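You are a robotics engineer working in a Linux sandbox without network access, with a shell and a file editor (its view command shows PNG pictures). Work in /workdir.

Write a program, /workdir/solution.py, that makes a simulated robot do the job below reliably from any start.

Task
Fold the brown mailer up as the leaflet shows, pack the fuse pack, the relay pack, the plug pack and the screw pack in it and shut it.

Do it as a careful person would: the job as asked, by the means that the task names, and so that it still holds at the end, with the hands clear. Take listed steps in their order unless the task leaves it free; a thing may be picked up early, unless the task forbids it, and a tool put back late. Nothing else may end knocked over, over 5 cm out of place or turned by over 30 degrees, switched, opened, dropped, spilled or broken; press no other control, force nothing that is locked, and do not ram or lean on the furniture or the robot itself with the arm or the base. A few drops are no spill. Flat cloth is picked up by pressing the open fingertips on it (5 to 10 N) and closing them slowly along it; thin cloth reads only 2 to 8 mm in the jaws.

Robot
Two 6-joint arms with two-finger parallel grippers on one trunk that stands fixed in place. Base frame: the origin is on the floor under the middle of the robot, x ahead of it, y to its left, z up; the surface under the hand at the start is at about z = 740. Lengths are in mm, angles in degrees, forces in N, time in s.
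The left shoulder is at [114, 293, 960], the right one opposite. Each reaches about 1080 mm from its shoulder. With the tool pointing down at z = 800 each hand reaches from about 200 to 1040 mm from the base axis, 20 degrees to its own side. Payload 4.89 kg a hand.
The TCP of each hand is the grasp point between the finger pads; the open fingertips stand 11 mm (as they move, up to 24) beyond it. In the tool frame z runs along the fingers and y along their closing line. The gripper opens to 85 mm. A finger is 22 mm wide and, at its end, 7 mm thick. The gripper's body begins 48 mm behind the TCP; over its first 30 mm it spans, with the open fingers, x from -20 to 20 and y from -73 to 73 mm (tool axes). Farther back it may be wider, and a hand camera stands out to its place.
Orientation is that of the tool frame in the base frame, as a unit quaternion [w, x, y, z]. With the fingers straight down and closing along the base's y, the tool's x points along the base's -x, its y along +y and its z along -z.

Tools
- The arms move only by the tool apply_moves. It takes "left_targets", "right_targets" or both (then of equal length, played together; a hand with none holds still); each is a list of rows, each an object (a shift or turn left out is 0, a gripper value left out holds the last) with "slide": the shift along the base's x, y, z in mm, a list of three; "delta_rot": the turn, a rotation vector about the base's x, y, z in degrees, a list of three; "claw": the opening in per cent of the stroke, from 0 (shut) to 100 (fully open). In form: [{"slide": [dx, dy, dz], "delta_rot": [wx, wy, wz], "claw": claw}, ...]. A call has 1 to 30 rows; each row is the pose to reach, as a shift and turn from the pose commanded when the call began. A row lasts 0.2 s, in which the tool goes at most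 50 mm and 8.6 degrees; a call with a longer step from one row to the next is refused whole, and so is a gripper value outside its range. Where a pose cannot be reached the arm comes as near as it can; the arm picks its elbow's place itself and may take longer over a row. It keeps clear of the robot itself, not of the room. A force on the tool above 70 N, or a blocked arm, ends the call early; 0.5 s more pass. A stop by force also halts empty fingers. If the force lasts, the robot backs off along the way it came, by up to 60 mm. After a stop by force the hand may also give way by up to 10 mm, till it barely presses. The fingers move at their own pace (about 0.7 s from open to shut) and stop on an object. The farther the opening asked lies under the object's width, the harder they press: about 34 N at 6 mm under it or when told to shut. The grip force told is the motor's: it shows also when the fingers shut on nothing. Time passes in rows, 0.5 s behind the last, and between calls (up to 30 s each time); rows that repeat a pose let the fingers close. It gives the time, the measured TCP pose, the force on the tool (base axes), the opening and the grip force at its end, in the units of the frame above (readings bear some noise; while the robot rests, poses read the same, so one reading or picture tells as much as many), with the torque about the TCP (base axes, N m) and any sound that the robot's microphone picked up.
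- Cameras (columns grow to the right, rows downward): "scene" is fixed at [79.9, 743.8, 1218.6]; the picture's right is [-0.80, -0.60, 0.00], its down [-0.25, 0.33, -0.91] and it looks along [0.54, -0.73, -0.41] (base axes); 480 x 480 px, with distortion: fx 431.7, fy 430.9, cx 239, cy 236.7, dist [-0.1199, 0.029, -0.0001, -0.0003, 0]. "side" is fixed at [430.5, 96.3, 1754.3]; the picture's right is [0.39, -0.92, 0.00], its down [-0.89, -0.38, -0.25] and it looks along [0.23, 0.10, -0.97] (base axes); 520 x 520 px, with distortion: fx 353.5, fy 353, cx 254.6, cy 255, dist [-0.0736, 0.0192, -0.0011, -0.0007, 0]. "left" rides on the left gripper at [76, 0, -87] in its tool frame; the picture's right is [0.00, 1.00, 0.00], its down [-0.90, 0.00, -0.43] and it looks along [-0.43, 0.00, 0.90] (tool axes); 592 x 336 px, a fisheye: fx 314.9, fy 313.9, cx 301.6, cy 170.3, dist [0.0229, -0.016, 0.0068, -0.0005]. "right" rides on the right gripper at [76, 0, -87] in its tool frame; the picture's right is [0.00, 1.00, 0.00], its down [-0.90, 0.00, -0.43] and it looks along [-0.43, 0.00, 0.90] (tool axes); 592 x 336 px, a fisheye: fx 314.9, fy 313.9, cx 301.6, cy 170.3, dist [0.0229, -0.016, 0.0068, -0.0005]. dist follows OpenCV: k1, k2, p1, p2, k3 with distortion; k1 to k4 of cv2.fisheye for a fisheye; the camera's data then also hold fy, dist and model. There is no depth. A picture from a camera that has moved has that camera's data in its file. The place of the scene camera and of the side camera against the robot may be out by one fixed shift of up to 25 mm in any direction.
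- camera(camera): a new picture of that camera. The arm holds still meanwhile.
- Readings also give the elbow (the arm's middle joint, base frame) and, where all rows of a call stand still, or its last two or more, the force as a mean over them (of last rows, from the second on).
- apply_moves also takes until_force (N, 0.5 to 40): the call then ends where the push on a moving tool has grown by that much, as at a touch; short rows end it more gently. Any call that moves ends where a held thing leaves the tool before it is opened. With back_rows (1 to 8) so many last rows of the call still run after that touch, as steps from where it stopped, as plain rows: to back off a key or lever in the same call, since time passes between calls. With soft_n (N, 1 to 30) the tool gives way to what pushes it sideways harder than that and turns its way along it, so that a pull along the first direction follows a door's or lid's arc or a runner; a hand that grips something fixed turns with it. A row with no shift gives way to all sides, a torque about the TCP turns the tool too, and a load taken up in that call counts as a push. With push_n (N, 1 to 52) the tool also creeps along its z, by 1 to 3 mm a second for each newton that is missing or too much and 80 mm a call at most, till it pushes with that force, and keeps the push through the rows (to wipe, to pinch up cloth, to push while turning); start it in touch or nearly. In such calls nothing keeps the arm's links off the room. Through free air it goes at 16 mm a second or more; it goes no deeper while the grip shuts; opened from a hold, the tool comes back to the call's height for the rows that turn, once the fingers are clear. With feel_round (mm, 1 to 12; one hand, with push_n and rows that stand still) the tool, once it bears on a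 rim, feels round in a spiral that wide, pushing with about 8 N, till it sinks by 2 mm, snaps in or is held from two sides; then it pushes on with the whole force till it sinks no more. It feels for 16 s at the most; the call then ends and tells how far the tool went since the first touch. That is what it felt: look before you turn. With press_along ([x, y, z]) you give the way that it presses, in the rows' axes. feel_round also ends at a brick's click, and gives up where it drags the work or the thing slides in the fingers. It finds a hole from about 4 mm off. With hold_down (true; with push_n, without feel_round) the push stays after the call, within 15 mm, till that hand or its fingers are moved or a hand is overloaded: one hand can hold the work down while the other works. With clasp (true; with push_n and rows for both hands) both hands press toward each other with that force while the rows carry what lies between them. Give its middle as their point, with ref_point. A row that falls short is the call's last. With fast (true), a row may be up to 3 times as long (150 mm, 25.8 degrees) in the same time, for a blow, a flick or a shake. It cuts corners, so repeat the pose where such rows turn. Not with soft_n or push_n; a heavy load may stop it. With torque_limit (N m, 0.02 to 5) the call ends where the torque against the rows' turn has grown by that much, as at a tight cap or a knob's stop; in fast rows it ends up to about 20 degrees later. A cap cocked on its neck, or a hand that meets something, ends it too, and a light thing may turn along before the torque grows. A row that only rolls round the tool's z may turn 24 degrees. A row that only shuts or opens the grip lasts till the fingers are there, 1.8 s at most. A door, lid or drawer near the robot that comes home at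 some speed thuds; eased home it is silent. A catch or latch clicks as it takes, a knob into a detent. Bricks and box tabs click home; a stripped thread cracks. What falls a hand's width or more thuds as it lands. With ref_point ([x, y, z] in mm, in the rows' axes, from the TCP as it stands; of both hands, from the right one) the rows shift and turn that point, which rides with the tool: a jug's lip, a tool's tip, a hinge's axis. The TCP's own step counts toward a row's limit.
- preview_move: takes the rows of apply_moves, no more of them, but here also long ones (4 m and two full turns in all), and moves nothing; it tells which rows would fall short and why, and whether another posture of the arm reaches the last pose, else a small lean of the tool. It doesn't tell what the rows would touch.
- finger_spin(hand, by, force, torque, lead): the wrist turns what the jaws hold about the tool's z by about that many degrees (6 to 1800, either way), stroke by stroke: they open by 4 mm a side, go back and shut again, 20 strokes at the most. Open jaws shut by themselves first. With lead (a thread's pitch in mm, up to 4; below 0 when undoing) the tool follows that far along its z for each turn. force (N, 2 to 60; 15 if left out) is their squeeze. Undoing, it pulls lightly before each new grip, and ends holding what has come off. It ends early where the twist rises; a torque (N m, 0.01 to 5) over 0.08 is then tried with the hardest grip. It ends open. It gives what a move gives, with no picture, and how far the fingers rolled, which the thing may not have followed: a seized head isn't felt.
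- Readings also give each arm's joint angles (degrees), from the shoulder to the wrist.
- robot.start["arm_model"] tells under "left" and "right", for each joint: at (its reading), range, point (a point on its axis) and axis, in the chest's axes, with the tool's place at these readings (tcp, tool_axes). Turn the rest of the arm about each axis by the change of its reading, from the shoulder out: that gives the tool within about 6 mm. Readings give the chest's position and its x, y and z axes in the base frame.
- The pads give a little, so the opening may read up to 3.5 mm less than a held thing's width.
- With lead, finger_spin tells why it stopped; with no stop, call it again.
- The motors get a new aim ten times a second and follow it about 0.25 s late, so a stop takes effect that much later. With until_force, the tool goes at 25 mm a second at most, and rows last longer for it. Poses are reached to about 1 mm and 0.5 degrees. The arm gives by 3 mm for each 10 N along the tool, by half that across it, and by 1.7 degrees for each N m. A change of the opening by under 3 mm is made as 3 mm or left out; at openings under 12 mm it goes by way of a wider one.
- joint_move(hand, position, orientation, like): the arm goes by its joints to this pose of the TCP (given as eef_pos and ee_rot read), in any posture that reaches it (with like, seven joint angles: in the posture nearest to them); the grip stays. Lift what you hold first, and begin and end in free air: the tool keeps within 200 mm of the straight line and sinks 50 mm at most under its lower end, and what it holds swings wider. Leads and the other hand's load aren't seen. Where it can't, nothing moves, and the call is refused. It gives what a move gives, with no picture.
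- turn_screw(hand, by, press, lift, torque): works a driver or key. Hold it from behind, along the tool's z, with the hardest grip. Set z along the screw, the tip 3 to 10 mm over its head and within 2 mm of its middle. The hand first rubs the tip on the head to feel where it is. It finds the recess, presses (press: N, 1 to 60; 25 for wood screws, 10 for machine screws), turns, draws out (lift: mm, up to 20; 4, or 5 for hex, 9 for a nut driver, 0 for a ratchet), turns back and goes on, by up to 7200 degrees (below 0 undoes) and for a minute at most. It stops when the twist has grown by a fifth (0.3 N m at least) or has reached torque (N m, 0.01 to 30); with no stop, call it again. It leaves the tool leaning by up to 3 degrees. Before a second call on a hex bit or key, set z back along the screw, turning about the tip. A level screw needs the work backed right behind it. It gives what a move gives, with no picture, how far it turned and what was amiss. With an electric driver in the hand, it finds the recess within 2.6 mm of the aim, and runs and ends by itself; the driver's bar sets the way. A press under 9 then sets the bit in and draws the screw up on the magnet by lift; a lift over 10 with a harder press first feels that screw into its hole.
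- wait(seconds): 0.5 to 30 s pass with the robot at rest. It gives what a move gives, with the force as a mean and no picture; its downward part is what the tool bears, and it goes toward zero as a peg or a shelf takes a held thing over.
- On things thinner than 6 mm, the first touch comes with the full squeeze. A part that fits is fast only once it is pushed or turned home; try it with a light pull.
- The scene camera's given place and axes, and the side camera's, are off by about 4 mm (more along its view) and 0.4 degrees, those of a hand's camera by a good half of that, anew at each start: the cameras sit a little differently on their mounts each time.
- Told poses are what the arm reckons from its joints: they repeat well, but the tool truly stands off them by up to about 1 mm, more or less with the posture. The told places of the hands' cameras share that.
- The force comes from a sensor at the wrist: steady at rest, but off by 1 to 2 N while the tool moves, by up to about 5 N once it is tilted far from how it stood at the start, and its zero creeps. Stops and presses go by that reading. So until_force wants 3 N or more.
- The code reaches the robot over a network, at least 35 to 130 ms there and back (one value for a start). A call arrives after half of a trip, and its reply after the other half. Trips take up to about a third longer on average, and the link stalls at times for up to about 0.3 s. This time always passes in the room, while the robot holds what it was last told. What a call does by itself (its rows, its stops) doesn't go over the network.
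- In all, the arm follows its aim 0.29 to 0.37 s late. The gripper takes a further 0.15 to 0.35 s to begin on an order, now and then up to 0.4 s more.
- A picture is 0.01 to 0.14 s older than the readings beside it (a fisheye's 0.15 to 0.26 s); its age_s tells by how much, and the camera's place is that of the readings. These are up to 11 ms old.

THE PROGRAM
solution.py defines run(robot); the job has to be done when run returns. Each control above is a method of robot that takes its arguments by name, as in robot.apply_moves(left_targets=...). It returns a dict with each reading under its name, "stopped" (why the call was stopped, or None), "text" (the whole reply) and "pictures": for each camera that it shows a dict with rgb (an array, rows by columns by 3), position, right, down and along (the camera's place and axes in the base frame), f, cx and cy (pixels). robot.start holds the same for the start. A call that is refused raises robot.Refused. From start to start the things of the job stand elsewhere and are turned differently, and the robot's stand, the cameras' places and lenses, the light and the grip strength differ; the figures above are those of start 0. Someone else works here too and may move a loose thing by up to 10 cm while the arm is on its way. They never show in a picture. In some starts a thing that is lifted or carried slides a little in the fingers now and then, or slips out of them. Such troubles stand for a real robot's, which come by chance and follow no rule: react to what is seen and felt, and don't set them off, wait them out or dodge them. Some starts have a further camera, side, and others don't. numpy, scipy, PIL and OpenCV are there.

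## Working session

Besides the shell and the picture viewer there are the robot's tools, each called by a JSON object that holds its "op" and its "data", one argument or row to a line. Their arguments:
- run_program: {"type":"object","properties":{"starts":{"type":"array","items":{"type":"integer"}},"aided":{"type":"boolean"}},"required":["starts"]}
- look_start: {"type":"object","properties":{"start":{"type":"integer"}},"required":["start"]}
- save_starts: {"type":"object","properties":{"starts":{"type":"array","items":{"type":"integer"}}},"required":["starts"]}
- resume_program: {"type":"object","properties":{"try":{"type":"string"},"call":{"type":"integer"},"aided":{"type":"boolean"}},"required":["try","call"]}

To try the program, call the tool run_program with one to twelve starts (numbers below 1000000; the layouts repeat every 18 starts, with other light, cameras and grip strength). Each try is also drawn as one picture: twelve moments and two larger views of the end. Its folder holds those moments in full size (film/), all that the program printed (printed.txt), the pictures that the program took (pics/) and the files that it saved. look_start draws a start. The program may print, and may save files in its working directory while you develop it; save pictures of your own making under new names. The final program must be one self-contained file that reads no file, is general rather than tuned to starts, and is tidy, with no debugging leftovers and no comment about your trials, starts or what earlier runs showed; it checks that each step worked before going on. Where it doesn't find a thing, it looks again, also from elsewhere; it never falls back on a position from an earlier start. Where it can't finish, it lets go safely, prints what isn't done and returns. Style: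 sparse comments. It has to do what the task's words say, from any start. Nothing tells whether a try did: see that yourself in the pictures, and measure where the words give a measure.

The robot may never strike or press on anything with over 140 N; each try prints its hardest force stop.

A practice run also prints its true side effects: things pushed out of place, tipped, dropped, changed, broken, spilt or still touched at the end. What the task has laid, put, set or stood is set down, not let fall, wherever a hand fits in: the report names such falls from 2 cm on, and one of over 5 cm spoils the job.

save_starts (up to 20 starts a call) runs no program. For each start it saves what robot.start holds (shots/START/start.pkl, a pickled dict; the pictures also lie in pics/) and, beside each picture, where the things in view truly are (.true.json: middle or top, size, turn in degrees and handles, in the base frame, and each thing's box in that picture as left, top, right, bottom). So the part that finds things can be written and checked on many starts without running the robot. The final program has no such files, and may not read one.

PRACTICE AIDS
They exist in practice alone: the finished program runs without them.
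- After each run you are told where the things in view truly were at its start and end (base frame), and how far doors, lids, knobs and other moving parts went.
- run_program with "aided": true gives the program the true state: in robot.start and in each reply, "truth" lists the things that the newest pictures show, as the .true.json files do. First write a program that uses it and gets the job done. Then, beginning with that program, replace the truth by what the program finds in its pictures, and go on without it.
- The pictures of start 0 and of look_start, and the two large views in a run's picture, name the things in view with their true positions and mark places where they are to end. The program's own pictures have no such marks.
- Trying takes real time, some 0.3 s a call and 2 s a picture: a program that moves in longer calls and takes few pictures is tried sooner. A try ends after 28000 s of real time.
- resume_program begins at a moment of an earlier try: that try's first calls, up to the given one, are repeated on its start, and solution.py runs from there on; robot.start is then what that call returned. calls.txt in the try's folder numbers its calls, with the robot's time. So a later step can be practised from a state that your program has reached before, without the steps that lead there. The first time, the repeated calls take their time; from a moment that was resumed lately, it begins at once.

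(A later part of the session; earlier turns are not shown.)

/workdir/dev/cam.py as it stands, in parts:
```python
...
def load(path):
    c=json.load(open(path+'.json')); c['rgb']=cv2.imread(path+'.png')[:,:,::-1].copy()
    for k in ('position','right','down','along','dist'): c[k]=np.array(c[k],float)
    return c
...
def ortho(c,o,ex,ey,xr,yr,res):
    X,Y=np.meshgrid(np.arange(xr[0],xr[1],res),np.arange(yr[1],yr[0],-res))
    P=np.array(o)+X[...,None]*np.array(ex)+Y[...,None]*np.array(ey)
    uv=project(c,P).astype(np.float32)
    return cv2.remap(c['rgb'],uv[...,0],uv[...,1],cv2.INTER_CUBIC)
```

```bash
cd /workdir; cat dev/geo.py; cat dev/cam.py; cat dev/mk.sh dev/L dev/off.sh; cat dev/e1.py
```

```text
import pickle
from scipy.spatial import cKDTree
def _box(x, y, z, d=3):
    ax = [np.linspace(a, b, max(2, int(abs(b - a) / d) + 1)) for a, b in (x, y, z)]
    G = np.stack(np.meshgrid(*ax, indexing='ij'), -1)
    m = np.zeros(G.shape[:3], bool); m[[0, -1]] = 1; m[:, [0, -1]] = 1; m[:, :, [0, -1]] = 1
    return G[m]
def _bar(a, b, r, hx):
    a, b = np.array(a), np.array(b); out = []
    for t in np.linspace(0, 1, int(np.linalg.norm(b - a) / 4) + 2):
        c = a + (b - a) * t
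        for k in range(8):
            for x in (-hx, 0, hx): out.append([x, c[0] + r * np.cos(k * np.pi / 4), c[1] + r * np.sin(k * np.pi / 4)])
    return np.array(out)
def _cyl(r, z0, z1):
    return np.array([[r * np.cos(a), r * np.sin(a), z] for z in np.arange(z0, z1, 6) for a in np.linspace(0, 6.28, 36)])
_G = {}
def gripper(gap):
    gap = round(gap)
    if gap in _G: return _G[gap]
    t = tip_len(gap); h = gap / 2; P = {}
    k = np.interp(gap, [0, 40, 85], [56, 61, 62]), np.interp(gap, [0, 40, 85], [-61, -72, -86])
    for s, n in ((1, '+'), (-1, '-')):
        m = V(1, s, 1)
        P['pad' + n] = _box((-11, 11), (h, h + 6.5), (t - 37.5, t), 2) * m
        P['back' + n] = _box((-10, 10), (h + 6.5, h + 12), (t - 38, t - 6), 2.5) * m
        P['link' + n] = np.vstack([_bar((h + 8, t - 43), (h + 25, t - 49), 6, 14.5), _bar((h + 25, t - 49), k, 6, 12), _bar(k, (31, -84), 6, 12), _bar((h + 7.5, t - 45), (13, -78), 6, 19.5)]) * m
    P['body'] = np.vstack([_box((-19, 19), (-22, 22), (-75, -48)), _box((-19, 19), (-42, 42), (-100, -72), 5), _cyl(38, -200, -99), _cyl(45, -290, -200)])
    P['cam'] = np.vstack([_box((70, 99), (-14, 14), (-111, -82), 4), _box((38, 75), (-5, 5), (-120, -100), 5)])
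    _G[gap] = P
    return P
def cloud(B, pose):
    p, R, g = pose
    return {k: (v @ R.T + p - B.o) @ B.M for k, v in gripper(g).items()}
def _pd(P, name, T):
    R, t = T; q = (P - t) @ R; poly = np.array(DIE[name][3], float)
    a, b = poly, np.roll(poly, -1, 0); d = b - a
    w = q[:, None, :2] - a; s = np.clip((w * d).sum(-1) / (d * d).sum(-1), 0, 1)
    e = np.linalg.norm(w - s[..., None] * d, axis=-1).min(1)
    cr = ((a[:, 1] > q[:, None, 1]) != (b[:, 1] > q[:, None, 1])) & (q[:, None, 0] < a[:, 0] + (q[:, None, 1] - a[:, 1]) * d[:, 0] / (d[:, 1] + 1e-12))
    e[cr.sum(1) % 2 == 1] = 0
    return np.hypot(e, np.maximum(abs(q[:, 2] - MID) - MID, 0))
def clear(B, pose, ang, lim=10, skip=()):
    T = placements(ang); out = {}
    for k, P in cloud(B, pose).items():
        if P[:, 2].min() < lim and not k.startswith(('pad', 'back')): out[k + ':table'] = P[:, 2].min()
        for n in DIE:
            if n in skip: continue
            poly = np.c_[np.array(DIE[n][3], float), np.full(len(DIE[n][3]), MID)] @ T[n][0].T + T[n][1]
            m = np.all((P > poly.min(0) - lim - 2) & (P < poly.max(0) + lim + 2), 1)
            if m.any():
                d = _pd(P[m], n, T[n]).min()
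                if d < lim: out[k + ':' + n] = d
    return out
def fmt(d): return ' '.join(f'{k}={v:.0f}' for k, v in sorted(d.items(), key=lambda x: x[1]))
def gg(B, a, b):
    A_, B_ = cloud(B, a), cloud(B, b); best = (1e9, '')
    for k, P in A_.items():
        t = cKDTree(P)
        for l, Q in B_.items(): best = min(best, (round(t.query(Q)[0].min()), k + ':' + l))
    return best
AM = pickle.load(open('/workdir/shots/0/start.pkl', 'rb'))['arm_model']
def fk(h, q):
    m = AM[h]; R, t = np.eye(3), V(0, 0, 960); pts = []; axes = []
    for i in range(7):
        c, a = np.array(m['point'][i]), np.array(m['axis'][i]); pts.append(R @ c + t); axes.append(R @ a)
        Ri = vr(a * (q[i] - m['at'][i])); t = R @ (c - Ri @ c) + t; R = R @ Ri
    return R @ np.array(m['tcp']) + t, R @ np.array(m['tool_axes']).T, np.array(pts), np.array(axes)
def ik(h, p, R, q=None):
    q = np.array(AM[h]['at'] if q is None else q, float)
    for _ in range(200):
        p1, R1, pts, ax = fk(h, q); e = np.r_[p - p1, np.radians(rv(R @ R1.T)) * 300]
        if np.abs(e).max() < .05: break
        J = np.vstack([np.cross(ax, p1 - pts).T, ax.T * 300]); e *= min(1, 40 / np.abs(e).max())
        q += np.degrees(np.linalg.solve(J.T @ J + 25 * np.eye(7), J.T @ e))
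    return q, np.abs(e).max()
def arm(h, q):
    p, R, pts, ax = fk(h, q); out = []
    def seg(a, b, r): out.extend(np.r_[a + (b - a) * t, r] for t in np.linspace(0, 1, 10))
    w1 = pts[4] + ax[4] * ((pts[5] - pts[4]) @ ax[4]); e = unit(w1 - pts[4]); wc = p - R[:, 2] * 242
    seg(pts[4] - e * 30, w1, 45); seg(w1 - unit(wc - w1) * 20, wc, 43); seg(wc - R[:, 2] * 20, wc + R[:, 2] * 60, 43)
    el = pts[3] + ax[4] * ((pts[4] - pts[3]) @ ax[4]); seg(pts[4], el, 45); seg(el, pts[3], 62)
    return np.array(out)
def arms(a, b, qs):
    out = []
    for h, pose in zip(HANDS, (a, b)):
        qs[h], e = ik(h, pose[0], pose[1], qs.get(h)); out.append(arm(h, qs[h]))
    d = np.linalg.norm(out[0][:, None, :3] - out[1][None, :, :3], axis=-1) - out[0][:, None, 3] - out[1][None, :, 3]
    return f"aa={d.min():.0f} low={[int((o[:, 2] - o[:, 3]).min() - 740) for o in out]} qL={qs['left'][4:].round()} qR={qs['right'][4:].round()}"
import numpy as np, cv2, json
def load(path):
    c=json.load(open(path+'.json')); c['rgb']=cv2.imread(path+'.png')[:,:,::-1].copy()
    for k in ('position','right','down','along','dist'): c[k]=np.array(c[k],float)
    return c
def project(c,P):
    d=np.asarray(P,float)-c['position']
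    x,y,z=d@c['right'],d@c['down'],d@c['along']
    k=c['dist']
    if c['model']=='fisheye':
        r=np.hypot(x,y)+1e-9; t=np.arctan2(r,z); t2=t*t
        s=t*(1+t2*(k[0]+t2*(k[1]+t2*(k[2]+t2*k[3]))))/r
        u,v=x*s,y*s; ok=t<1.3
    else:
        zz=np.maximum(z,1e-3); a,b=x/zz,y/zz; r2=a*a+b*b
        s=1+r2*(k[0]+r2*(k[1]+r2*k[4]))
        u=a*s+2*k[2]*a*b+k[3]*(r2+2*a*a); v=b*s+k[2]*(r2+2*b*b)+2*k[3]*a*b; ok=(z>1)&(r2<1.5)
    return np.stack([np.where(ok,u*c['f']+c['cx'],-1e4),np.where(ok,v*c['fy']+c['cy'],-1e4)],-1)
def ortho(c,o,ex,ey,xr,yr,res):
    X,Y=np.meshgrid(np.arange(xr[0],xr[1],res),np.arange(yr[1],yr[0],-res))
    P=np.array(o)+X[...,None]*np.array(ex)+Y[...,None]*np.array(ey)
    uv=project(c,P).astype(np.float32)
    return cv2.remap(c['rgb'],uv[...,0],uv[...,1],cv2.INTER_CUBIC)
#!/bin/bash
cd /workdir; cat dev/base.py "$@" > solution.py
#!/bin/bash
d=$(ls -d /workdir/runs/* | tail -1); echo $d; cat $(find $d -name log.txt)
#!/bin/bash
cd /workdir; cat dev/base.py dev/model.py dev/geo.py "$@" > /tmp/off.py; python3 /tmp/off.py
def run(robot):
    A = Arms(robot); B = true_frame(A, 'side')
    R0 = np.array([[0, -1, 0], [-1, 0, 0], [0, 0, -1.]])
    RR = lambda yaw, roll, pitch=0: B.M @ Rz(yaw) @ Ry(roll) @ Rx(pitch) @ R0
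    G = 0; a = V(-11, 0, 0); U = 30
    A.go('left', A.p['left'] + V(0, 0, 30), hold=2); A.sync('left')
    RL = B.R([sin(40), -.5, -cos(40)], y=[1, 0, 0])
    A.move(left=[B.pose((10, 42, 40), RL, 0), B.pose((10, 42, 14), RL, 0)])
    A.move(left=[B.pose((10, 42, 0), RL, 0)], until_force=5, step=3)
    A.go('left', push_n=25, hold_down=True, hold=4, press_along=[0, 0, -1])
    def tip(t):
        if t <= 90: return V(U, -54 - 58 * cos(t) - 1.3 * sin(t), 1.3 + 58 * sin(t) - 11)
        return V(U, -54 - 48 * cos(t) - 1.3 * sin(t), 1.3 + 48 * sin(t) - 1.3 * cos(t))
    A.move(right=[B.pose(tip(17) + V(0, -8, 30), RR(0, 0), G, a), B.pose(tip(17) + V(0, -8, 0), RR(0, 0), G, a)])
    t0 = 17
    for t1 in (60, 75, 105, 120, 135, 150, 165):
        A.move(right=[B.pose(tip(t) + V(0, 2 * (t < 50), 0), RR(0, 0), G, a) for t in np.arange(t0, t1 + .1, (t1 - t0) / 14)], hold=3)
        rep(A, B, f'up{t1}')
        t0 = max(t1 - 75, 17)
        A.move(right=[B.pose(tip(t), RR(0, 0), G, a) for t in np.arange(t1, t0 - .1, -5)], hold=3)
        rep(A, B, f'rel')
    A.last = robot.wait(seconds=30); rep(A, B, 'wait')
    A.move(left=[(A.p['left'] + V(0, 50, 80), None, 85)], right=[(A.p['right'] + V(-20, 0, 100), None, 0)])
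    rep(A, B, 'end', 'side')
    A.move(left=[(V(600, 130, 1050), Rz(-90) @ Ry(-60) @ DOWN, 85)], right=[(V(600, -100, 960), Rz(90) @ DOWN, 0)])
    for R, g in ((Rz(90), 0), (Rz(90), 40), (Rz(90), 85), (Rz(0), 85)):
        A.go('right', None, R @ DOWN, g, hold=5); robot.camera(camera='left'); log(A.last['right_eef_pos'], A.last['right_ee_rot'])
```

View /workdir/start0/pics/000_side.png

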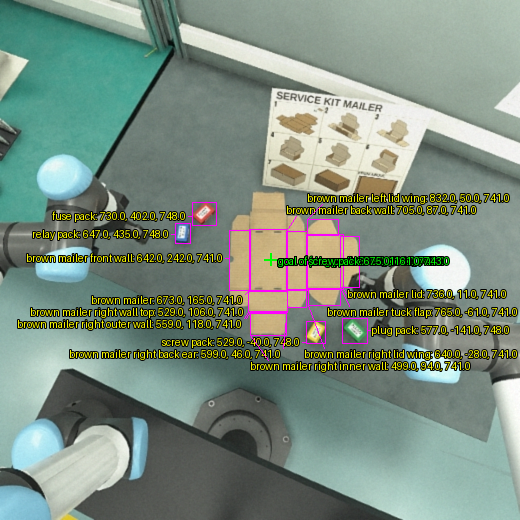

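View /workdir/start0/pics/000_scene.png

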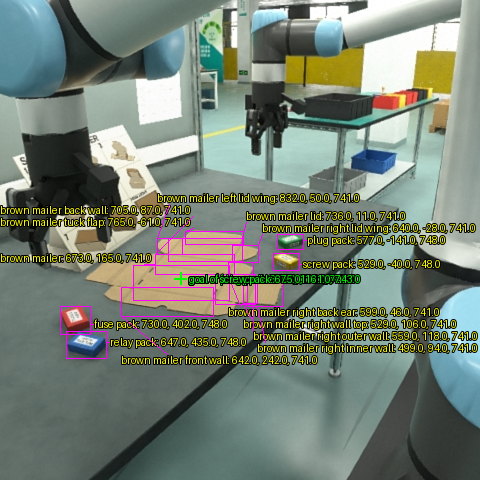

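```bash
cd /workdir; ls runs/009_start3 runs/012_start3 runs/012_start3/* | head -60; cat runs/009_start3/log.txt; cat runs/009_start3/calls.txt | cut -c1-150; cat shots/3/pics/000_side.true.json | head -c 2500
```

```text
runs/012_start3/calls.txt
runs/012_start3/film.png
runs/012_start3/log.txt
runs/012_start3/printed.txt
runs/012_start3/solution.py

runs/009_start3:
calls.txt
film
film.png
log.txt
pics
printed.txt
solution.py

runs/012_start3:
calls.txt
film
film.png
log.txt
pics
printed.txt
solution.py

runs/012_start3/film:
00_31s.png
01_37s.png
02_45s.png
03_53s.png
04_61s.png
05_70s.png
06_79s.png
07_88s.png
08_97s.png
09_132s.png
10_141s.png
11_149s.png

runs/012_start3/pics:
025_side.json
025_side.png
026_side.json
026_side.png
057_side.json
057_side.png
060_left.json
060_left.png
063_left.json
063_left.png
065_left.json
065_left.png
067_left.json
067_left.png
[5 9s] held  | box [0. 0. 1.] 0 t0 | l [-14.8  10.5   8.3] F[ 3.3 -5.1 28.8] g41 | r [  39.9 -132.9    6.6] F[ 0.  -0.5  0.7] g40
[6 11s] table -0.3  | box [0. 0. 1.] 0 t0 | l [-14.8  10.5   8.3] F[ 2.7 -4.9 29. ] g41 | r [  39.8 -134.1   -0.3] F[-0.5 -0.2  0.1] g40 stopped in row 6 (right hand): touch; 
[7 13s] pre  | box [0. 0. 1.] 0 t0 | l [-14.8  10.5   8.2] F[ 3.2 -4.6 28.9] g41 | r [  40.3 -125.3   -0.4] F[ 0.3 -6.9  1.8] g40
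[8 15s] roll F=5 | box [0. 0. 1.] 0 t0 | l [-14.8  10.8   8.2] F[ 3.2 -3.8 28.2] g41 | r [  39.9 -124.5    2.1] F[ 0.  -7.8  1.6] g40
[9 17s] yaw F=5 | box [-0.1  1.   1. ] 1 t0 | l [-14.8  10.8   8.2] F[ 3.1 -3.8 28.4] g41 | r [  41.9 -124.     2.3] F[-1.  -5.7  0.5] g40
[10 18s] up12 F=9 | box [-0.1  1.   1. ] 1 t0 | l [-14.9  10.9   8.2] F[ 3.2 -3.8 28.5] g41 | r [  42.  -123.1    6.1] F[-0.2 -5.2 -2.1] g40
[11 20s] up18 F=14 | box [-0.1  1.   1. ] 1 t0 | l [-14.9  11.7   8.1] F[ 3.  -2.7 28.6] g41 | r [  42.2 -121.9   11.6] F[ 1.3 -6.9 -2.9] g40
[12 22s] up24 F=20 | box [-0.1  1.   1. ] 1 t0 | l [-14.9  11.8   8.1] F[ 3.3 -2.5 28.4] g41 | r [  42.  -119.8   17.5] F[ 1.2 -6.3 -2.6] g40
[13 23s] up30 F=26 | box [-0.1  1.   1. ] 1 t0 | l [-14.9  11.9   8.1] F[ 3.  -1.9 28.2] g40 | r [  42.1 -117.6   22.5] F[ 1.1 -7.7 -1.7] g40
[14 25s] up36 F=31 | box [-0.1  1.   1. ] 1 t0 | l [-15.   12.    8.2] F[ 2.8 -1.9 28.1] g40 | r [  42.2 -114.6   28.2] F[ 1.9 -7.1 -0.7] g40
[15 27s] up45 F=39 | box [-0.2  3.   1. ] 1 t0 | l [-14.9  11.9   7.5] F[ 2.1 -3.9 27.5] g44 | r [  42.2 -107.7   36.3] F[ 1.2 -5.8  0.4] g40
[16 30s] back F=17 | box [-0.3  4.   1. ] 1 t0 | l [-15.2  11.7   7.6] F[ 2.3 -2.4 28.3] g41 | r [  41.3 -125.9   36.5] F[-0.2  0.2  0. ] g40
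[18 31s] end F=17 | box [-0.3  4.   1. ] 1 t0 | l [-15.2  11.7   7.6] F[ 2.2 -2.8 28.3] g41 | r [  41.4 -141.4   36.1] F[-0.5 -0.3  0.6] g40
1 3.4 s apply_moves
2 4.9 s apply_moves
3 6.5 s apply_moves
4 8.9 s apply_moves
5 9.1 s camera
6 10.9 s apply_moves
7 13.0 s apply_moves
8 14.8 s apply_moves
9 16.8 s apply_moves
10 18.4 s apply_moves
11 19.9 s apply_moves
12 21.5 s apply_moves
13 23.1 s apply_moves
14 24.7 s apply_moves
15 27.1 s apply_moves
16 29.5 s apply_moves
17 31.4 s apply_moves
18 31.5 s camera
{"time_s": 0.0, "things": [{"name": "brown mailer", "centre": [625.0, -15.0, 741.0], "size": [186.0, 108.0, 3.0], "yaw": -94.0, "tilt": 0, "foot_top_z": [740.0, 743.0], "box": [260, 258, 341, 319]}, {"name": "fuse pack", "centre": [843.0, 255.0, 748.0], "size": [60.0, 40.0, 17.0], "yaw": -179.0, "tilt": 0, "foot_top_z": [740.0, 757.0], "box": [214, 175, 233, 200]}, {"name": "brown mailer inside", "top": [629.0, -15.0, 743.0], "size": [142.0, 81.0], "yaw": -94.0}, {"name": "relay pack", "centre": [616.0, 426.0, 748.0], "size": [56.0, 36.0, 17.0], "yaw": -138.0, "tilt": 0, "foot_top_z": [740.0, 757.0], "box": [127, 236, 149, 261]}, {"name": "plug pack", "centre": [555.0, -277.0, 748.0], "size": [58.0, 38.0, 17.0], "yaw": 125.0, "tilt": 0, "foot_top_z": [740.0, 757.0], "box": [381, 328, 409, 350]}, {"name": "screw pack", "centre": [650.0, -330.0, 748.0], "size": [52.0, 34.0, 17.0], "yaw": -116.0, "tilt": 0, "foot_top_z": [740.0, 757.0], "box": [409, 296, 434, 320]}, {"name": "brown mailer right inner wall", "centre": [613.0, -203.0, 741.0], "handles": [[612.0, -224.0, 741.0]], "moves": "turns", "axis": [-1.0, 0.06, 0.0], "pivot": [615.0, -174.0, 741.0], "now": 0.0, "shut_open": [90.0, 0.0], "box": [354, 288, 385, 331]}, {"name": "brown mailer right wall top", "centre": [615.0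, -170.0, 741.0], "moves": "turns", "axis": [-1.0, 0.06, 0.0], "pivot": [615.0, -167.0, 741.0], "now": 0.0, "shut_open": [90.0, 0.0], "box": [351, 287, 364, 325]}, {"name": "brown mailer right back ear", "centre": [700.0, -133.0, 741.0], "handles": [[695.0, -151.0, 741.0]], "moves": "turns", "axis": [-1.0, 0.06, 0.0], "pivot": [703.0, -110.0, 741.0], "now": 0.0, "shut_open": [90.0, 0.0], "box": [340, 259, 362, 284]}, {"name": "brown mailer right outer wall", "centre": [617.0, -138.0, 741.0], "moves": "turns", "axis": [-1.0, 0.06, 0.0], "pivot": [619.0, -108.0, 741.0], "now": -0.0, "shut_open": [90.0, 0.0], "box": [329, 280, 363, 326]}, {"name": "brown mailer left inner wall", "centre": [637.0, 173.0, 741.0], "handles": [[638.0, 194.0, 741.0]], "moves": "turns", "axis": [1.0, -0.06, 0.0], "pivot": [635.0, 144.0, 741.0], "now": 0.0, "shut_open": [90.0, 0.0], "box": [216, 246, 249, 287]}, {"name": "brown mailer right lid wing", "centre": [784.0, -129.0, 741.0], "handles": [[794.0, -150.0, 741.0]], "moves": "turns", "axis": [-1.0, 0.06, 0.0], "pivot": [783.0, -107.0, 741.0], "now": 0.0, "shut_open": [90.0, 0.0], "box": [343, 224, 369, 258]}, {"name": "brown mailer left wall top", "centre": [6
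```

```bash
cd /workdir; sed -n '/^def run/,$p' runs/009_start3/solution.py; cat dev/summ.py; python3 dev/summ.py; cat dev/o1.py; cat runs/012_start3/log.txt | cut -c1-200
```

```text
def run(robot):
    A = Arms(robot); B = true_frame(A)
    RL = B.R([sin(35), 0, -cos(35)], x=[-1, 0, 0])
    R0 = np.array([[0, -1, 0], [-1, 0, 0], [0, 0, -1.]])
    RR = lambda yaw, roll, pitch=0: B.M @ Rz(yaw) @ Ry(roll) @ Rx(pitch) @ R0
    G = 40; a = V(-11, 26, 0); b = V(-11, -26, 0)
    A.move(left=[B.pose((-15, 10, 150), RL, 40)], right=[B.pose((15, -125, 100), RR(-5, 0), G, a)])
    A.move(left=[B.pose((-15, 10, 14), RL, 40)], right=[B.pose((15, -119, 6), RR(-5, 0), G, a)])
    A.move(left=[B.pose((-15, 10, 0), RL, 40)], until_force=5, step=3)
    A.go('left', push_n=28, hold_down=True, hold=4, press_along=[0, 0, -1])
    rep(A, B, 'held', 'side')
    A.move(right=[B.pose((15, -119, -6), RR(-5, 0), G, a)], until_force=5, step=2)
    z0 = B.inv(A.p['right'])[2] - tip_len(G)
    rep(A, B, f'table {z0:.1f}')
    e = lambda t, pre: V(0, -54 - (59 - pre) * cos(t), z0 + (59 - pre) * sin(t))
    A.move(right=[B.pose(e(0, 2.5) + V(15, 0, 0), RR(-5, 0), G, a)], step=2, hold=1)
    rep(A, B, 'pre')
    A.move(right=[B.pose(e(6, 2.5) + V(15, 0, 0), RR(-5, 6.5), G, a)], step=2, astep=2, hold=1)
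    rep(A, B, 'roll')
    A.move(right=[B.pose(e(6, 2.5) + V(15, 0, 0), RR(0, 6.5), G, a), B.pose(e(6, 2.5) + V(67, 0, 0), RR(4, 6.5), G, b - V(0, 0, 6))], step=2, astep=2, hold=1)
    rep(A, B, 'yaw')
    def up(t0, t1):
        A.move(right=[B.pose(e(t, 2.5) + V(67, 0, 0), RR(4, 6.5), G, b - V(0, 0, 6)) for t in np.arange(t0, t1 + 1, 3)], hold=2)
        rep(A, B, f'up{t1}')
    for t in (12, 18, 24, 30, 36, 45): up(t - 3, t)
    A.go('right', A.p['right'] + B.M @ V(0, -20, 0), step=3, hold=1)
    rep(A, B, 'back')
    A.go('right', A.p['right'] + B.M @ V(0, -15, 0), step=3, hold=1)
    rep(A, B, 'end', 'side')
import json,pickle,glob,numpy as np
for s in range(18):
    d=pickle.load(open(f'shots/{s}/start.pkl','rb'))
    T={}
    for f in glob.glob(f'shots/{s}/pics/*.true.json'):
        for t in json.load(open(f))['things']: T[t['name']]=t
    print('==',s,list(d['pictures']),d['left_eef_pos'],d['right_eef_pos'], d['chest position'])
    for n,t in T.items():
        if 'moves' not in t: print('   ',n,t.get('centre',t.get('top')),t['size'],t['yaw'])
== 0 ['scene', 'right', 'left', 'side'] [543.7, 481.3, 986.5] [627.7, -102.6, 997.4] [-0.2, 0.2, 959.9]
    brown mailer [673.0, 165.0, 741.0] [186.0, 108.0, 3.0] -158.0
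    fuse pack [730.0, 402.0, 748.0] [60.0, 40.0, 17.0] -20.0
    brown mailer inside [675.0, 161.0, 743.0] [142.0, 81.0] -158.0
    relay pack [647.0, 435.0, 748.0] [56.0, 36.0, 17.0] 19.0
    plug pack [577.0, -141.0, 748.0] [58.0, 38.0, 17.0] -113.0
    screw pack [529.0, -40.0, 748.0] [52.0, 34.0, 17.0] 171.0
== 1 ['scene', 'right', 'left', 'side'] [647.3, 262.8, 1005.5] [625.5, -260.9, 990.8] [-0.3, 0.1, 960.1]
    brown mailer [616.0, 5.0, 741.0] [186.0, 108.0, 3.0] -178.0
    fuse pack [524.0, 243.0, 748.0] [60.0, 40.0, 17.0] -22.0
    brown mailer inside [616.0, 1.0, 743.0] [142.0, 81.0] -178.0
    relay pack [605.0, 209.0, 748.0] [56.0, 36.0, 17.0] -85.0
    plug pack [595.0, -318.0, 748.0] [58.0, 38.0, 17.0] 100.0
    screw pack [591.0, -455.0, 748.0] [52.0, 34.0, 17.0] -178.0
== 2 ['scene', 'right', 'left', 'side'] [523.0, 349.6, 1027.8] [638.5, -147.9, 1058.8] [0.1, 0.2, 960.0]
    brown mailer [701.0, 125.0, 741.0] [186.0, 108.0, 3.0] 72.0
    fuse pack [581.0, 393.0, 748.0] [60.0, 40.0, 17.0] 90.0
    brown mailer inside [697.0, 126.0, 743.0] [142.0, 81.0] 72.0
    relay pack [884.0, 254.0, 748.0] [56.0, 36.0, 17.0] -3.0
    plug pack [648.0, -163.0, 748.0] [58.0, 38.0, 17.0] 154.0
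    screw pack [786.0, -308.0, 748.0] [52.0, 34.0, 17.0] 68.0
== 3 ['scene', 'right', 'left', 'side'] [640.3, 325.6, 1060.6] [670.2, -290.8, 1044.6] [0.1, -0.1, 960.1]
    brown mailer [625.0, -15.0, 741.0] [186.0, 108.0, 3.0] -94.0
    fuse pack [843.0, 255.0, 748.0] [60.0, 40.0, 17.0] -179.0
    brown mailer inside [629.0, -15.0, 743.0] [142.0, 81.0] -94.0
    relay pack [616.0, 426.0, 748.0] [56.0, 36.0, 17.0] -138.0
    plug pack [555.0, -277.0, 748.0] [58.0, 38.0, 17.0] 125.0
    screw pack [650.0, -330.0, 748.0] [52.0, 34.0, 17.0] -116.0
== 4 ['scene', 'right', 'left', 'side'] [541.5, 308.7, 1013.2] [531.7, -177.9, 1079.0] [-0.3, 0.1, 960.0]
    brown mailer [662.0, 66.0, 741.0] [186.0, 108.0, 3.0] -97.0
    fuse pack [841.0, 418.0, 748.0] [60.0, 40.0, 17.0] 15.0
    brown mailer inside [666.0, 66.0, 743.0] [142.0, 81.0] -97.0
    relay pack [913.0, 209.0, 748.0] [56.0, 36.0, 17.0] 177.0
    plug pack [801.0, -347.0, 748.0] [58.0, 38.0, 17.0] -170.0
    screw pack [813.0, -182.0, 748.0] [52.0, 34.0, 17.0] -115.0
== 5 ['scene', 'right', 'left', 'side'] [535.5, 296.6, 1048.0] [586.0, -186.1, 1055.0] [-0.0, -0.0, 960.1]
    brown mailer [555.0, 29.0, 741.0] [186.0, 108.0, 3.0] -102.0
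    fuse pack [754.0, 226.0, 748.0] [60.0, 40.0, 17.0] 51.0
    brown mailer inside [559.0, 28.0, 743.0] [142.0, 81.0] -102.0
    relay pack [556.0, 334.0, 748.0] [56.0, 36.0, 17.0] 33.0
    plug pack [646.0, -271.0, 748.0] [58.0, 38.0, 17.0] -40.0
    screw pack [726.0, -318.0, 748.0] [52.0, 34.0, 17.0] 177.0
== 6 ['scene', 'right', 'left', 'side'] [630.5, 204.1, 1024.3] [522.1, -204.4, 1077.0] [-0.0, -0.0, 960.0]
    brown mailer [784.0, -13.0, 741.0] [186.0, 108.0, 3.0] 58.0
    fuse pack [624.0, 381.0, 748.0] [60.0, 40.0, 17.0] 34.0
    brown mailer inside [780.0, -11.0, 743.0] [142.0, 81.0] 58.0
    relay pack [823.0, 240.0, 748.0] [56.0, 36.0, 17.0] 78.0
    plug pack [652.0, -387.0, 748.0] [58.0, 38.0, 17.0] -59.0
    screw pack [713.0, -273.0, 748.0] [52.0, 34.0, 17.0] 105.0
== 7 ['scene', 'right', 'left', 'side'] [568.3, 184.4, 974.4] [721.9, -363.6, 981.8] [0.2, 0.0, 960.1]
    brown mailer [672.0, -105.0, 741.0] [186.0, 108.0, 3.0] -101.0
    fuse pack [725.0, 246.0, 748.0] [60.0, 40.0, 17.0] 56.0
    brown mailer inside [676.0, -106.0, 743.0] [142.0, 81.0] -101.0
    relay pack [617.0, 216.0, 748.0] [56.0, 36.0, 17.0] -22.0
    plug pack [683.0, -497.0, 748.0] [58.0, 38.0, 17.0] -88.0
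    screw pack [924.0, -302.0, 748.0] [52.0, 34.0, 17.0] -106.0
== 8 ['scene', 'right', 'left', 'side'] [623.0, 185.7, 1043.2] [594.6, -324.9, 1055.6] [0.0, -0.2, 960.0]
    brown mailer [721.0, -82.0, 741.0] [186.0, 108.0, 3.0] -112.0
    fuse pack [921.0, 130.0, 748.0] [60.0, 40.0, 17.0] 10.0
    brown mailer inside [725.0, -83.0, 743.0] [142.0, 81.0] -112.0
    relay pack [594.0, 290.0, 748.0] [56.0, 36.0, 17.0] 127.0
    plug pack [743.0, -308.0, 748.0] [58.0, 38.0, 17.0] 120.0
    screw pack [684.0, -434.0, 748.0] [52.0, 34.0, 17.0] 5.0
== 9 ['scene', 'right', 'left', 'side'] [579.0, 374.7, 987.9] [546.3, -125.7, 982.1] [-0.1, -0.0, 960.1]
    brown mailer [563.0, 103.0, 741.0] [186.0, 108.0, 3.0] -113.0
    fuse pack [601.0, 422.0, 748.0] [60.0, 40.0, 17.0] 176.0
    brown mailer inside [566.0, 102.0, 743.0] [142.0, 81.0] -113.0
    relay pack [730.0, 314.0, 748.0] [56.0, 36.0, 17.0] 90.0
    plug pack [602.0, -226.0, 748.0] [58.0, 38.0, 17.0] -131.0
    screw pack [627.0, -142.0, 748.0] [52.0, 34.0, 17.0] 125.0
== 10 ['scene', 'right', 'left', 'side'] [558.9, 326.7, 1033.2] [555.4, -77.9, 1060.9] [0.0, 0.1, 959.9]
    brown mailer [602.0, 111.0, 741.0] [186.0, 108.0, 3.0] -55.0
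    fuse pack [535.0, 393.0, 748.0] [60.0, 40.0, 17.0] 96.0
    brown mailer inside [606.0, 113.0, 743.0] [142.0, 81.0] -55.0
    relay pack [716.0, 461.0, 748.0] [56.0, 36.0, 17.0] -135.0
    plug pack [553.0, -189.0, 748.0] [58.0, 38.0, 17.0] -100.0
    screw pack [690.0, -242.0, 748.0] [52.0, 34.0, 17.0] -61.0
== 11 ['scene', 'right', 'left', 'side'] [644.1, 183.5, 993.9] [598.0, -354.7, 972.5] [-0.2, -0.1, 959.9]
    brown mailer [496.0, -71.0, 741.0] [186.0, 108.0, 3.0] -98.0
    fuse pack [501.0, 215.0, 748.0] [60.0, 40.0, 17.0] 23.0
    brown mailer inside [500.0, -72.0, 743.0] [142.0, 81.0] -98.0
    relay pack [730.0, 155.0, 748.0] [56.0, 36.0, 17.0] -130.0
    plug pack [553.0, -350.0, 748.0] [58.0, 38.0, 17.0] 0.0
    screw pack [736.0, -233.0, 748.0] [52.0, 34.0, 17.0] -122.0
== 12 ['scene', 'right', 'left', 'side'] [625.6, 231.9, 1037.2] [702.2, -298.6, 1031.0] [0.2, -0.0, 960.0]
    brown mailer [821.0, -45.0, 741.0] [186.0, 108.0, 3.0] 108.0
    fuse pack [706.0, 236.0, 748.0] [60.0, 40.0, 17.0] -27.0
    brown mailer inside [818.0, -46.0, 743.0] [142.0, 81.0] 108.0
    relay pack [686.0, 317.0, 748.0] [56.0, 36.0, 17.0] -168.0
    plug pack [874.0, -356.0, 748.0] [58.0, 38.0, 17.0] 54.0
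    screw pack [683.0, -304.0, 748.0] [52.0, 34.0, 17.0] -148.0
== 13 ['scene', 'right', 'left', 'side'] [560.8, 288.6, 982.5] [655.5, -284.6, 1027.5] [-0.1, -0.0, 960.0]
    brown mailer [734.0, -22.0, 741.0] [186.0, 108.0, 3.0] -99.0
    fuse pack [741.0, 449.0, 748.0] [60.0, 40.0, 17.0] 168.0
    brown mailer inside [737.0, -23.0, 743.0] [142.0, 81.0] -99.0
    relay pack [629.0, 275.0, 748.0] [56.0, 36.0, 17.0] 103.0
    plug pack [644.0, -278.0, 748.0] [58.0, 38.0, 17.0] 118.0
    screw pack [981.0, -196.0, 748.0] [52.0, 34.0, 17.0] -16.0
== 14 ['scene', 'right', 'left', 'side'] [526.5, 191.6, 995.9] [515.2, -222.9, 1019.7] [0.1, 0.1, 960.1]
    brown mailer [595.0, -6.0, 741.0] [186.0, 108.0, 3.0] -69.0
    fuse pack [473.0, 277.0, 748.0] [60.0, 40.0, 17.0] 43.0
    brown mailer inside [598.0, -4.0, 743.0] [142.0, 81.0] -69.0
    relay pack [524.0, 370.0, 748.0] [56.0, 36.0, 17.0] 46.0
    plug pack [467.0, -149.0, 748.0] [58.0, 38.0, 17.0] -80.0
    screw pack [638.0, -314.0, 748.0] [52.0, 34.0, 17.0] -15.0
== 15 ['scene', 'right', 'left', 'side'] [669.3, 189.3, 1046.5] [645.7, -338.8, 999.0] [-0.1, 0.1, 960.0]
    brown mailer [582.0, -37.0, 741.0] [186.0, 108.0, 3.0] -95.0
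    fuse pack [725.0, 245.0, 748.0] [60.0, 40.0, 17.0] -85.0
    brown mailer inside [586.0, -38.0, 743.0] [142.0, 81.0] -95.0
    relay pack [742.0, 168.0, 748.0] [56.0, 36.0, 17.0] -168.0
    plug pack [636.0, -408.0, 748.0] [58.0, 38.0, 17.0] -126.0
    screw pack [736.0, -233.0, 748.0] [52.0, 34.0, 17.0] -72.0
== 16 ['scene', 'right', 'left', 'side'] [569.8, 246.5, 1081.9] [617.1, -267.4, 1065.6] [-0.0, -0.1, 960.0]
    brown mailer [812.0, -57.0, 741.0] [186.0, 108.0, 3.0] 74.0
    fuse pack [550.0, 203.0, 748.0] [60.0, 40.0, 17.0] 59.0
    brown mailer inside [808.0, -55.0, 743.0] [142.0, 81.0] 74.0
    relay pack [824.0, 231.0, 748.0] [56.0, 36.0, 17.0] 13.0
    plug pack [594.0, -241.0, 748.0] [58.0, 38.0, 17.0] 154.0
    screw pack [628.0, -437.0, 748.0] [52.0, 34.0, 17.0] -165.0
== 17 ['scene', 'right', 'left', 'side'] [648.6, 337.7, 986.3] [674.7, -219.2, 1003.6] [-0.0, -0.0, 960.2]
    brown mailer [696.0, 132.0, 741.0] [186.0, 108.0, 3.0] 0.0
    fuse pack [708.0, 526.0, 748.0] [60.0, 40.0, 17.0] 122.0
    brown mailer inside [696.0, 136.0, 743.0] [142.0, 81.0] 0.0
    relay pack [886.0, 366.0, 748.0] [56.0, 36.0, 17.0] 163.0
    plug pack [673.0, -192.0, 748.0] [58.0, 38.0, 17.0] 179.0
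    screw pack [803.0, -197.0, 748.0] [52.0, 34.0, 17.0] 87.0
from scipy.optimize import minimize
B = Frame([620, 0, 740], -90)
def ear_pose(s, w, beta, yaw, lo, lf, r=40):
    # w=-1 front, +1 back; lo: lean outward (+u), lf: lean to the front (-v)
    along = V(s * cos(beta), -w * sin(beta), 0); n = V(-s * sin(beta), -w * cos(beta), 0)
    R = B.M @ Ry(s * lo) @ Rx(lf) @ Rz(s * yaw) @ B.M.T @ DOWN
    pads = np.vstack([gripper(0)['pad+'], gripper(0)['pad-']]); pads = pads[pads[:, 2] > 23.9]
    Q = pads @ R.T @ B.M; c = Q.mean(0)
    tip = V(s * EAR_U, w * WALL_V, 0) + r * along - n * (MID + ((Q - c) @ n).max()); tip[2] = 6 + (c[2] - Q[:, 2].min())
    return B.pose(tip, R)
for w, name, cands in ((1, 'bearR', {-30: (170, 45, 0), 0: (170, 45, -8), 30: (150, 40, 5), 60: (120, 30, 15), 90: (85, 15, 20), 120: (50, 5, 18), 150: (20, 3, 14), 160: (10, 0, 14)}),
                       (-1, 'fearR', {-30: (-135, 15, 20), 0: (-135, 15, 20), 30: (-130, 15, 12), 60: (-110, 12, 5), 90: (-85, 10, 3), 120: (-55, 8, -3), 150: (-25, 5, -5), 160: (-15, 5, -5)})):
    qs = {}
    H = B.pose((-40, 0, 9), B.R([sin(35), 0, -cos(35)], x=[0, -1, 0]))
    for beta, c in cands.items():
        ang = dict(front=86, back=86); ang[name] = beta
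        if w < 0: ang['bearR'] = 82
        p = ear_pose(1, w, beta, *c)
        print(name, beta, fmt({k: v for k, v in clear(B, p, ang, 12).items() if not (k.startswith(('pad', 'back')) and k.endswith(('floor', 'outerR')))}), gg(B, H, p), arms(H, p, qs))
[7 45s] up60 F=56 | box [-0.1  1.   2. ] 1 t0 | l [ 9.6 44.1  8.5] F[ 0.6 -2.6 23.7] g0 | r [ 30.2 -97.   40.3] F[-0.3 -6.   1.1] g0
[8 48s] rel F=27 | box [-0.1  1.   2. ] 1 t0 | l [ 9.6 44.1  8.4] F[ 0.5 -3.  23.9] g0 | r [  30.3 -120.2   10.5] F[-0.3 -0.1  0. ] g0
[9 53s] up75 B=2 F=71 | box [-0.1  2.   3. ] 1 t1 | l [ 9.6 44.4  8.5] F[ 0.8 -2.2 23.6] g0 | r [ 30.1 -82.1  46.5] F[ 0.3 -4.3  0.8] g0
[10 57s] rel F=35 | box [-0.1  2.   2. ] 1 t0 | l [ 9.6 44.3  8.4] F[ 0.8 -2.  23.6] g0 | r [  30.3 -119.6    9.6] F[-0.4 -0.3  0.3] g0
[11 61s] up105 F=101 | box [-0.1  2.   2. ] 1 t1 | l [ 9.7 44.5  8.5] F[ 1.  -2.  23.2] g0 | r [ 29.9 -55.   48.7] F[-0.5 -4.1  0.7] g0
[12 66s] rel F=52 | box [-0.1  2.   2. ] 1 t0 | l [ 9.7 44.5  8.5] F[ 0.8 -2.2 23.7] g0 | r [  30.4 -115.9   19.3] F[-0.1 -0.   0.1] g0
[13 70s] up120 F=116 | box [-0.1  2.   1. ] 1 t0 | l [ 9.7 44.6  8.5] F[ 1.  -1.6 23.5] g0 | r [ 30.2 -42.7  44.7] F[-0.4 -2.8  2.5] g0
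[14 74s] rel F=61 | box [-0.1  2.   2. ] 1 t0 | l [ 9.7 44.6  8.5] F[ 1.  -1.8 23.7] g0 | r [  30.4 -106.7   31. ] F[-0.3 -0.2  0.4] g0
[15 79s] up135 F=132 | box [-0.1  2.   1. ] 1 t0 | l [ 9.7 44.6  8.5] F[ 0.9 -1.4 23.4] g0 | r [ 30.1 -32.2  37.1] F[ 0.1 -3.   2.8] g0
[16 83s] rel F=70 | box [-0.1  2.   2. ] 1 t0 | l [ 9.7 44.7  8.5] F[ 0.8 -1.6 23.8] g0 | r [ 30.8 -94.8  40.8] F[ 0.3 -0.3  0.4] g0
[17 88s] up150 F=144 LFE=-20 RFE=-20 | box [-0.1  2.   1. ] 1 t0 | l [ 9.6 44.7  8.4] F[ 1.6 -1.5 25.9] g0 | r [ 29.8 -25.3  29.6] F[-1.2 -7.1  8.9] g0
[18 92s] rel F=79 LFE=-6 RFE=-6 | box [-0.1  2.   2. ] 1 t0 | l [ 9.6 44.8  8.4] F[ 1.7 -2.2 26.2] g0 | r [ 30.8 -81.3  46.1] F[-0.1 -0.2  0. ] g0
[19 97s] up165 F=159 LFE=-69 RFE=-69 | box [-0.1  2.   1. ] 1 t0 | l [ 9.6 44.9  8.4] F[ 2.1 -1.1 25.4] g0 | r [ 29.8 -18.6  19.5] F[-1.8 -4.9  9.9] g0
[20 101s] rel F=88 LFE=-33 RFE=-33 | box [-0.1  2.   2. ] 1 t0 | l [ 9.6 44.9  8.4] F[ 1.8 -1.8 25.9] g0 | r [ 30.2 -65.6  48.5] F[-0.4 -0.4  0. ] g0
[20 132s] wait F=88 LFE=-33 RFE=-33 | box [-0.1  2.   2. ] 1 t0 | l [ 9.5 45.   8.4] F[ 1.6 -1.3 26.1] g0 | r [ 30.3 -65.6  48.5] F[ 0.  -0.2 -0.1] g0
[22 133s] end F=87 LFE=-33 RFE=-33 | box [-4.   0.8  2. ] 1 t0 | l [-47.7  45.3  86.6] F[ 0.8 -0.8 -0.7] g85 | r [ 31.5 -86.4 147.9] F[ 0.  -0.7 -0.4] g0
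[600.8, -100.4, 959.9] [-0.001, -0.707, 0.707, 0.0]
[600.8, -100.4, 959.9] [-0.001, -0.707, 0.707, 0.0]
[600.8, -100.4, 959.9] [-0.001, -0.707, 0.707, 0.0]
[600.7, -100.3, 960.0] [-0.001, 0.001, 1.0, -0.001]
```

View /workdir/dev/a.png

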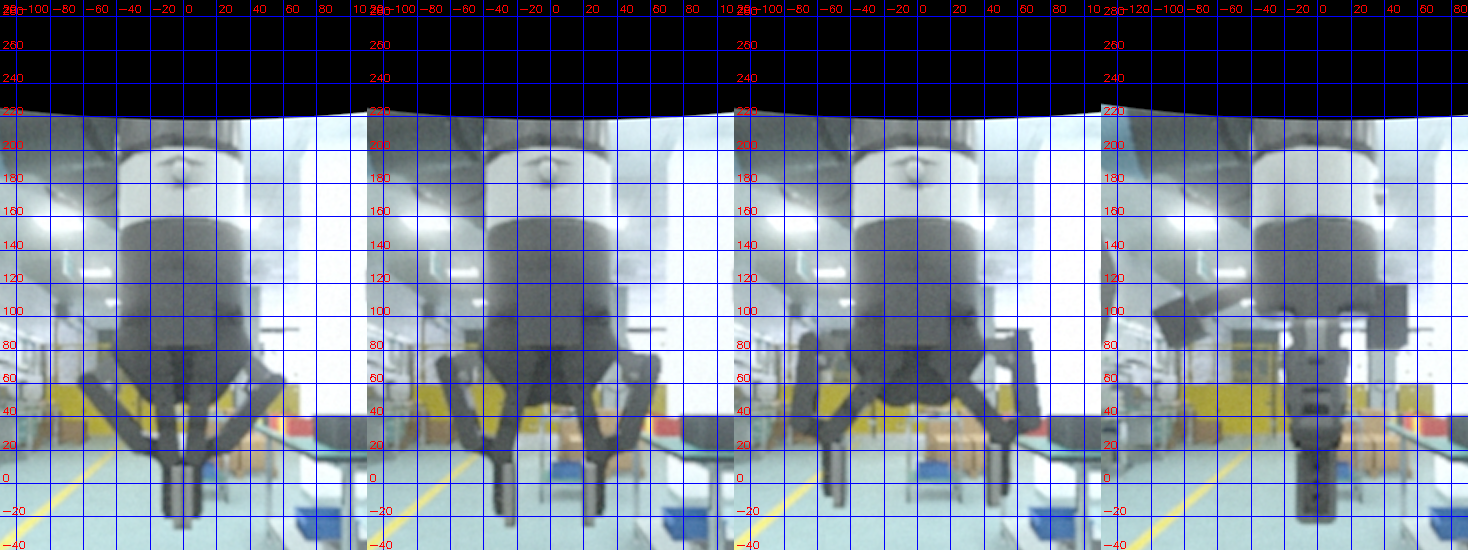

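```bash
cd /workdir; cat > /tmp/t.py <<'E'
import sys; sys.path.insert(0,'dev')
from cam import *
ims=[]
for s in range(18):
    c=load(f'shots/{s}/pics/000_side')
    im=ortho(c,(0,0,740),(0,-1,0),(1,0,0),(-620,620),(280,1240),4).copy()
    for x in (400,600,800,1000): cv2.line(im,(0,(1240-x)//4),(8,(1240-x)//4),(255,0,0),1); cv2.line(im,(151,(1240-x)//4),(159,(1240-x)//4),(255,0,0),1)
    for y in (-420,420): cv2.circle(im,((620-y)//4,(1240-60)//4),230,(0,0,255),1)
    cv2.putText(im,str(s),(4,16),0,.6,(255,255,0),2)
    ims.append(im)
ims+=[ims[0]*0]*2
M=np.vstack([np.hstack(ims[i:i+5]) for i in range(0,20,5)])
cv2.imwrite('dev/a.png',M[:,:,::-1])
E
python3 /tmp/t.py
```

```text
(no output)
```

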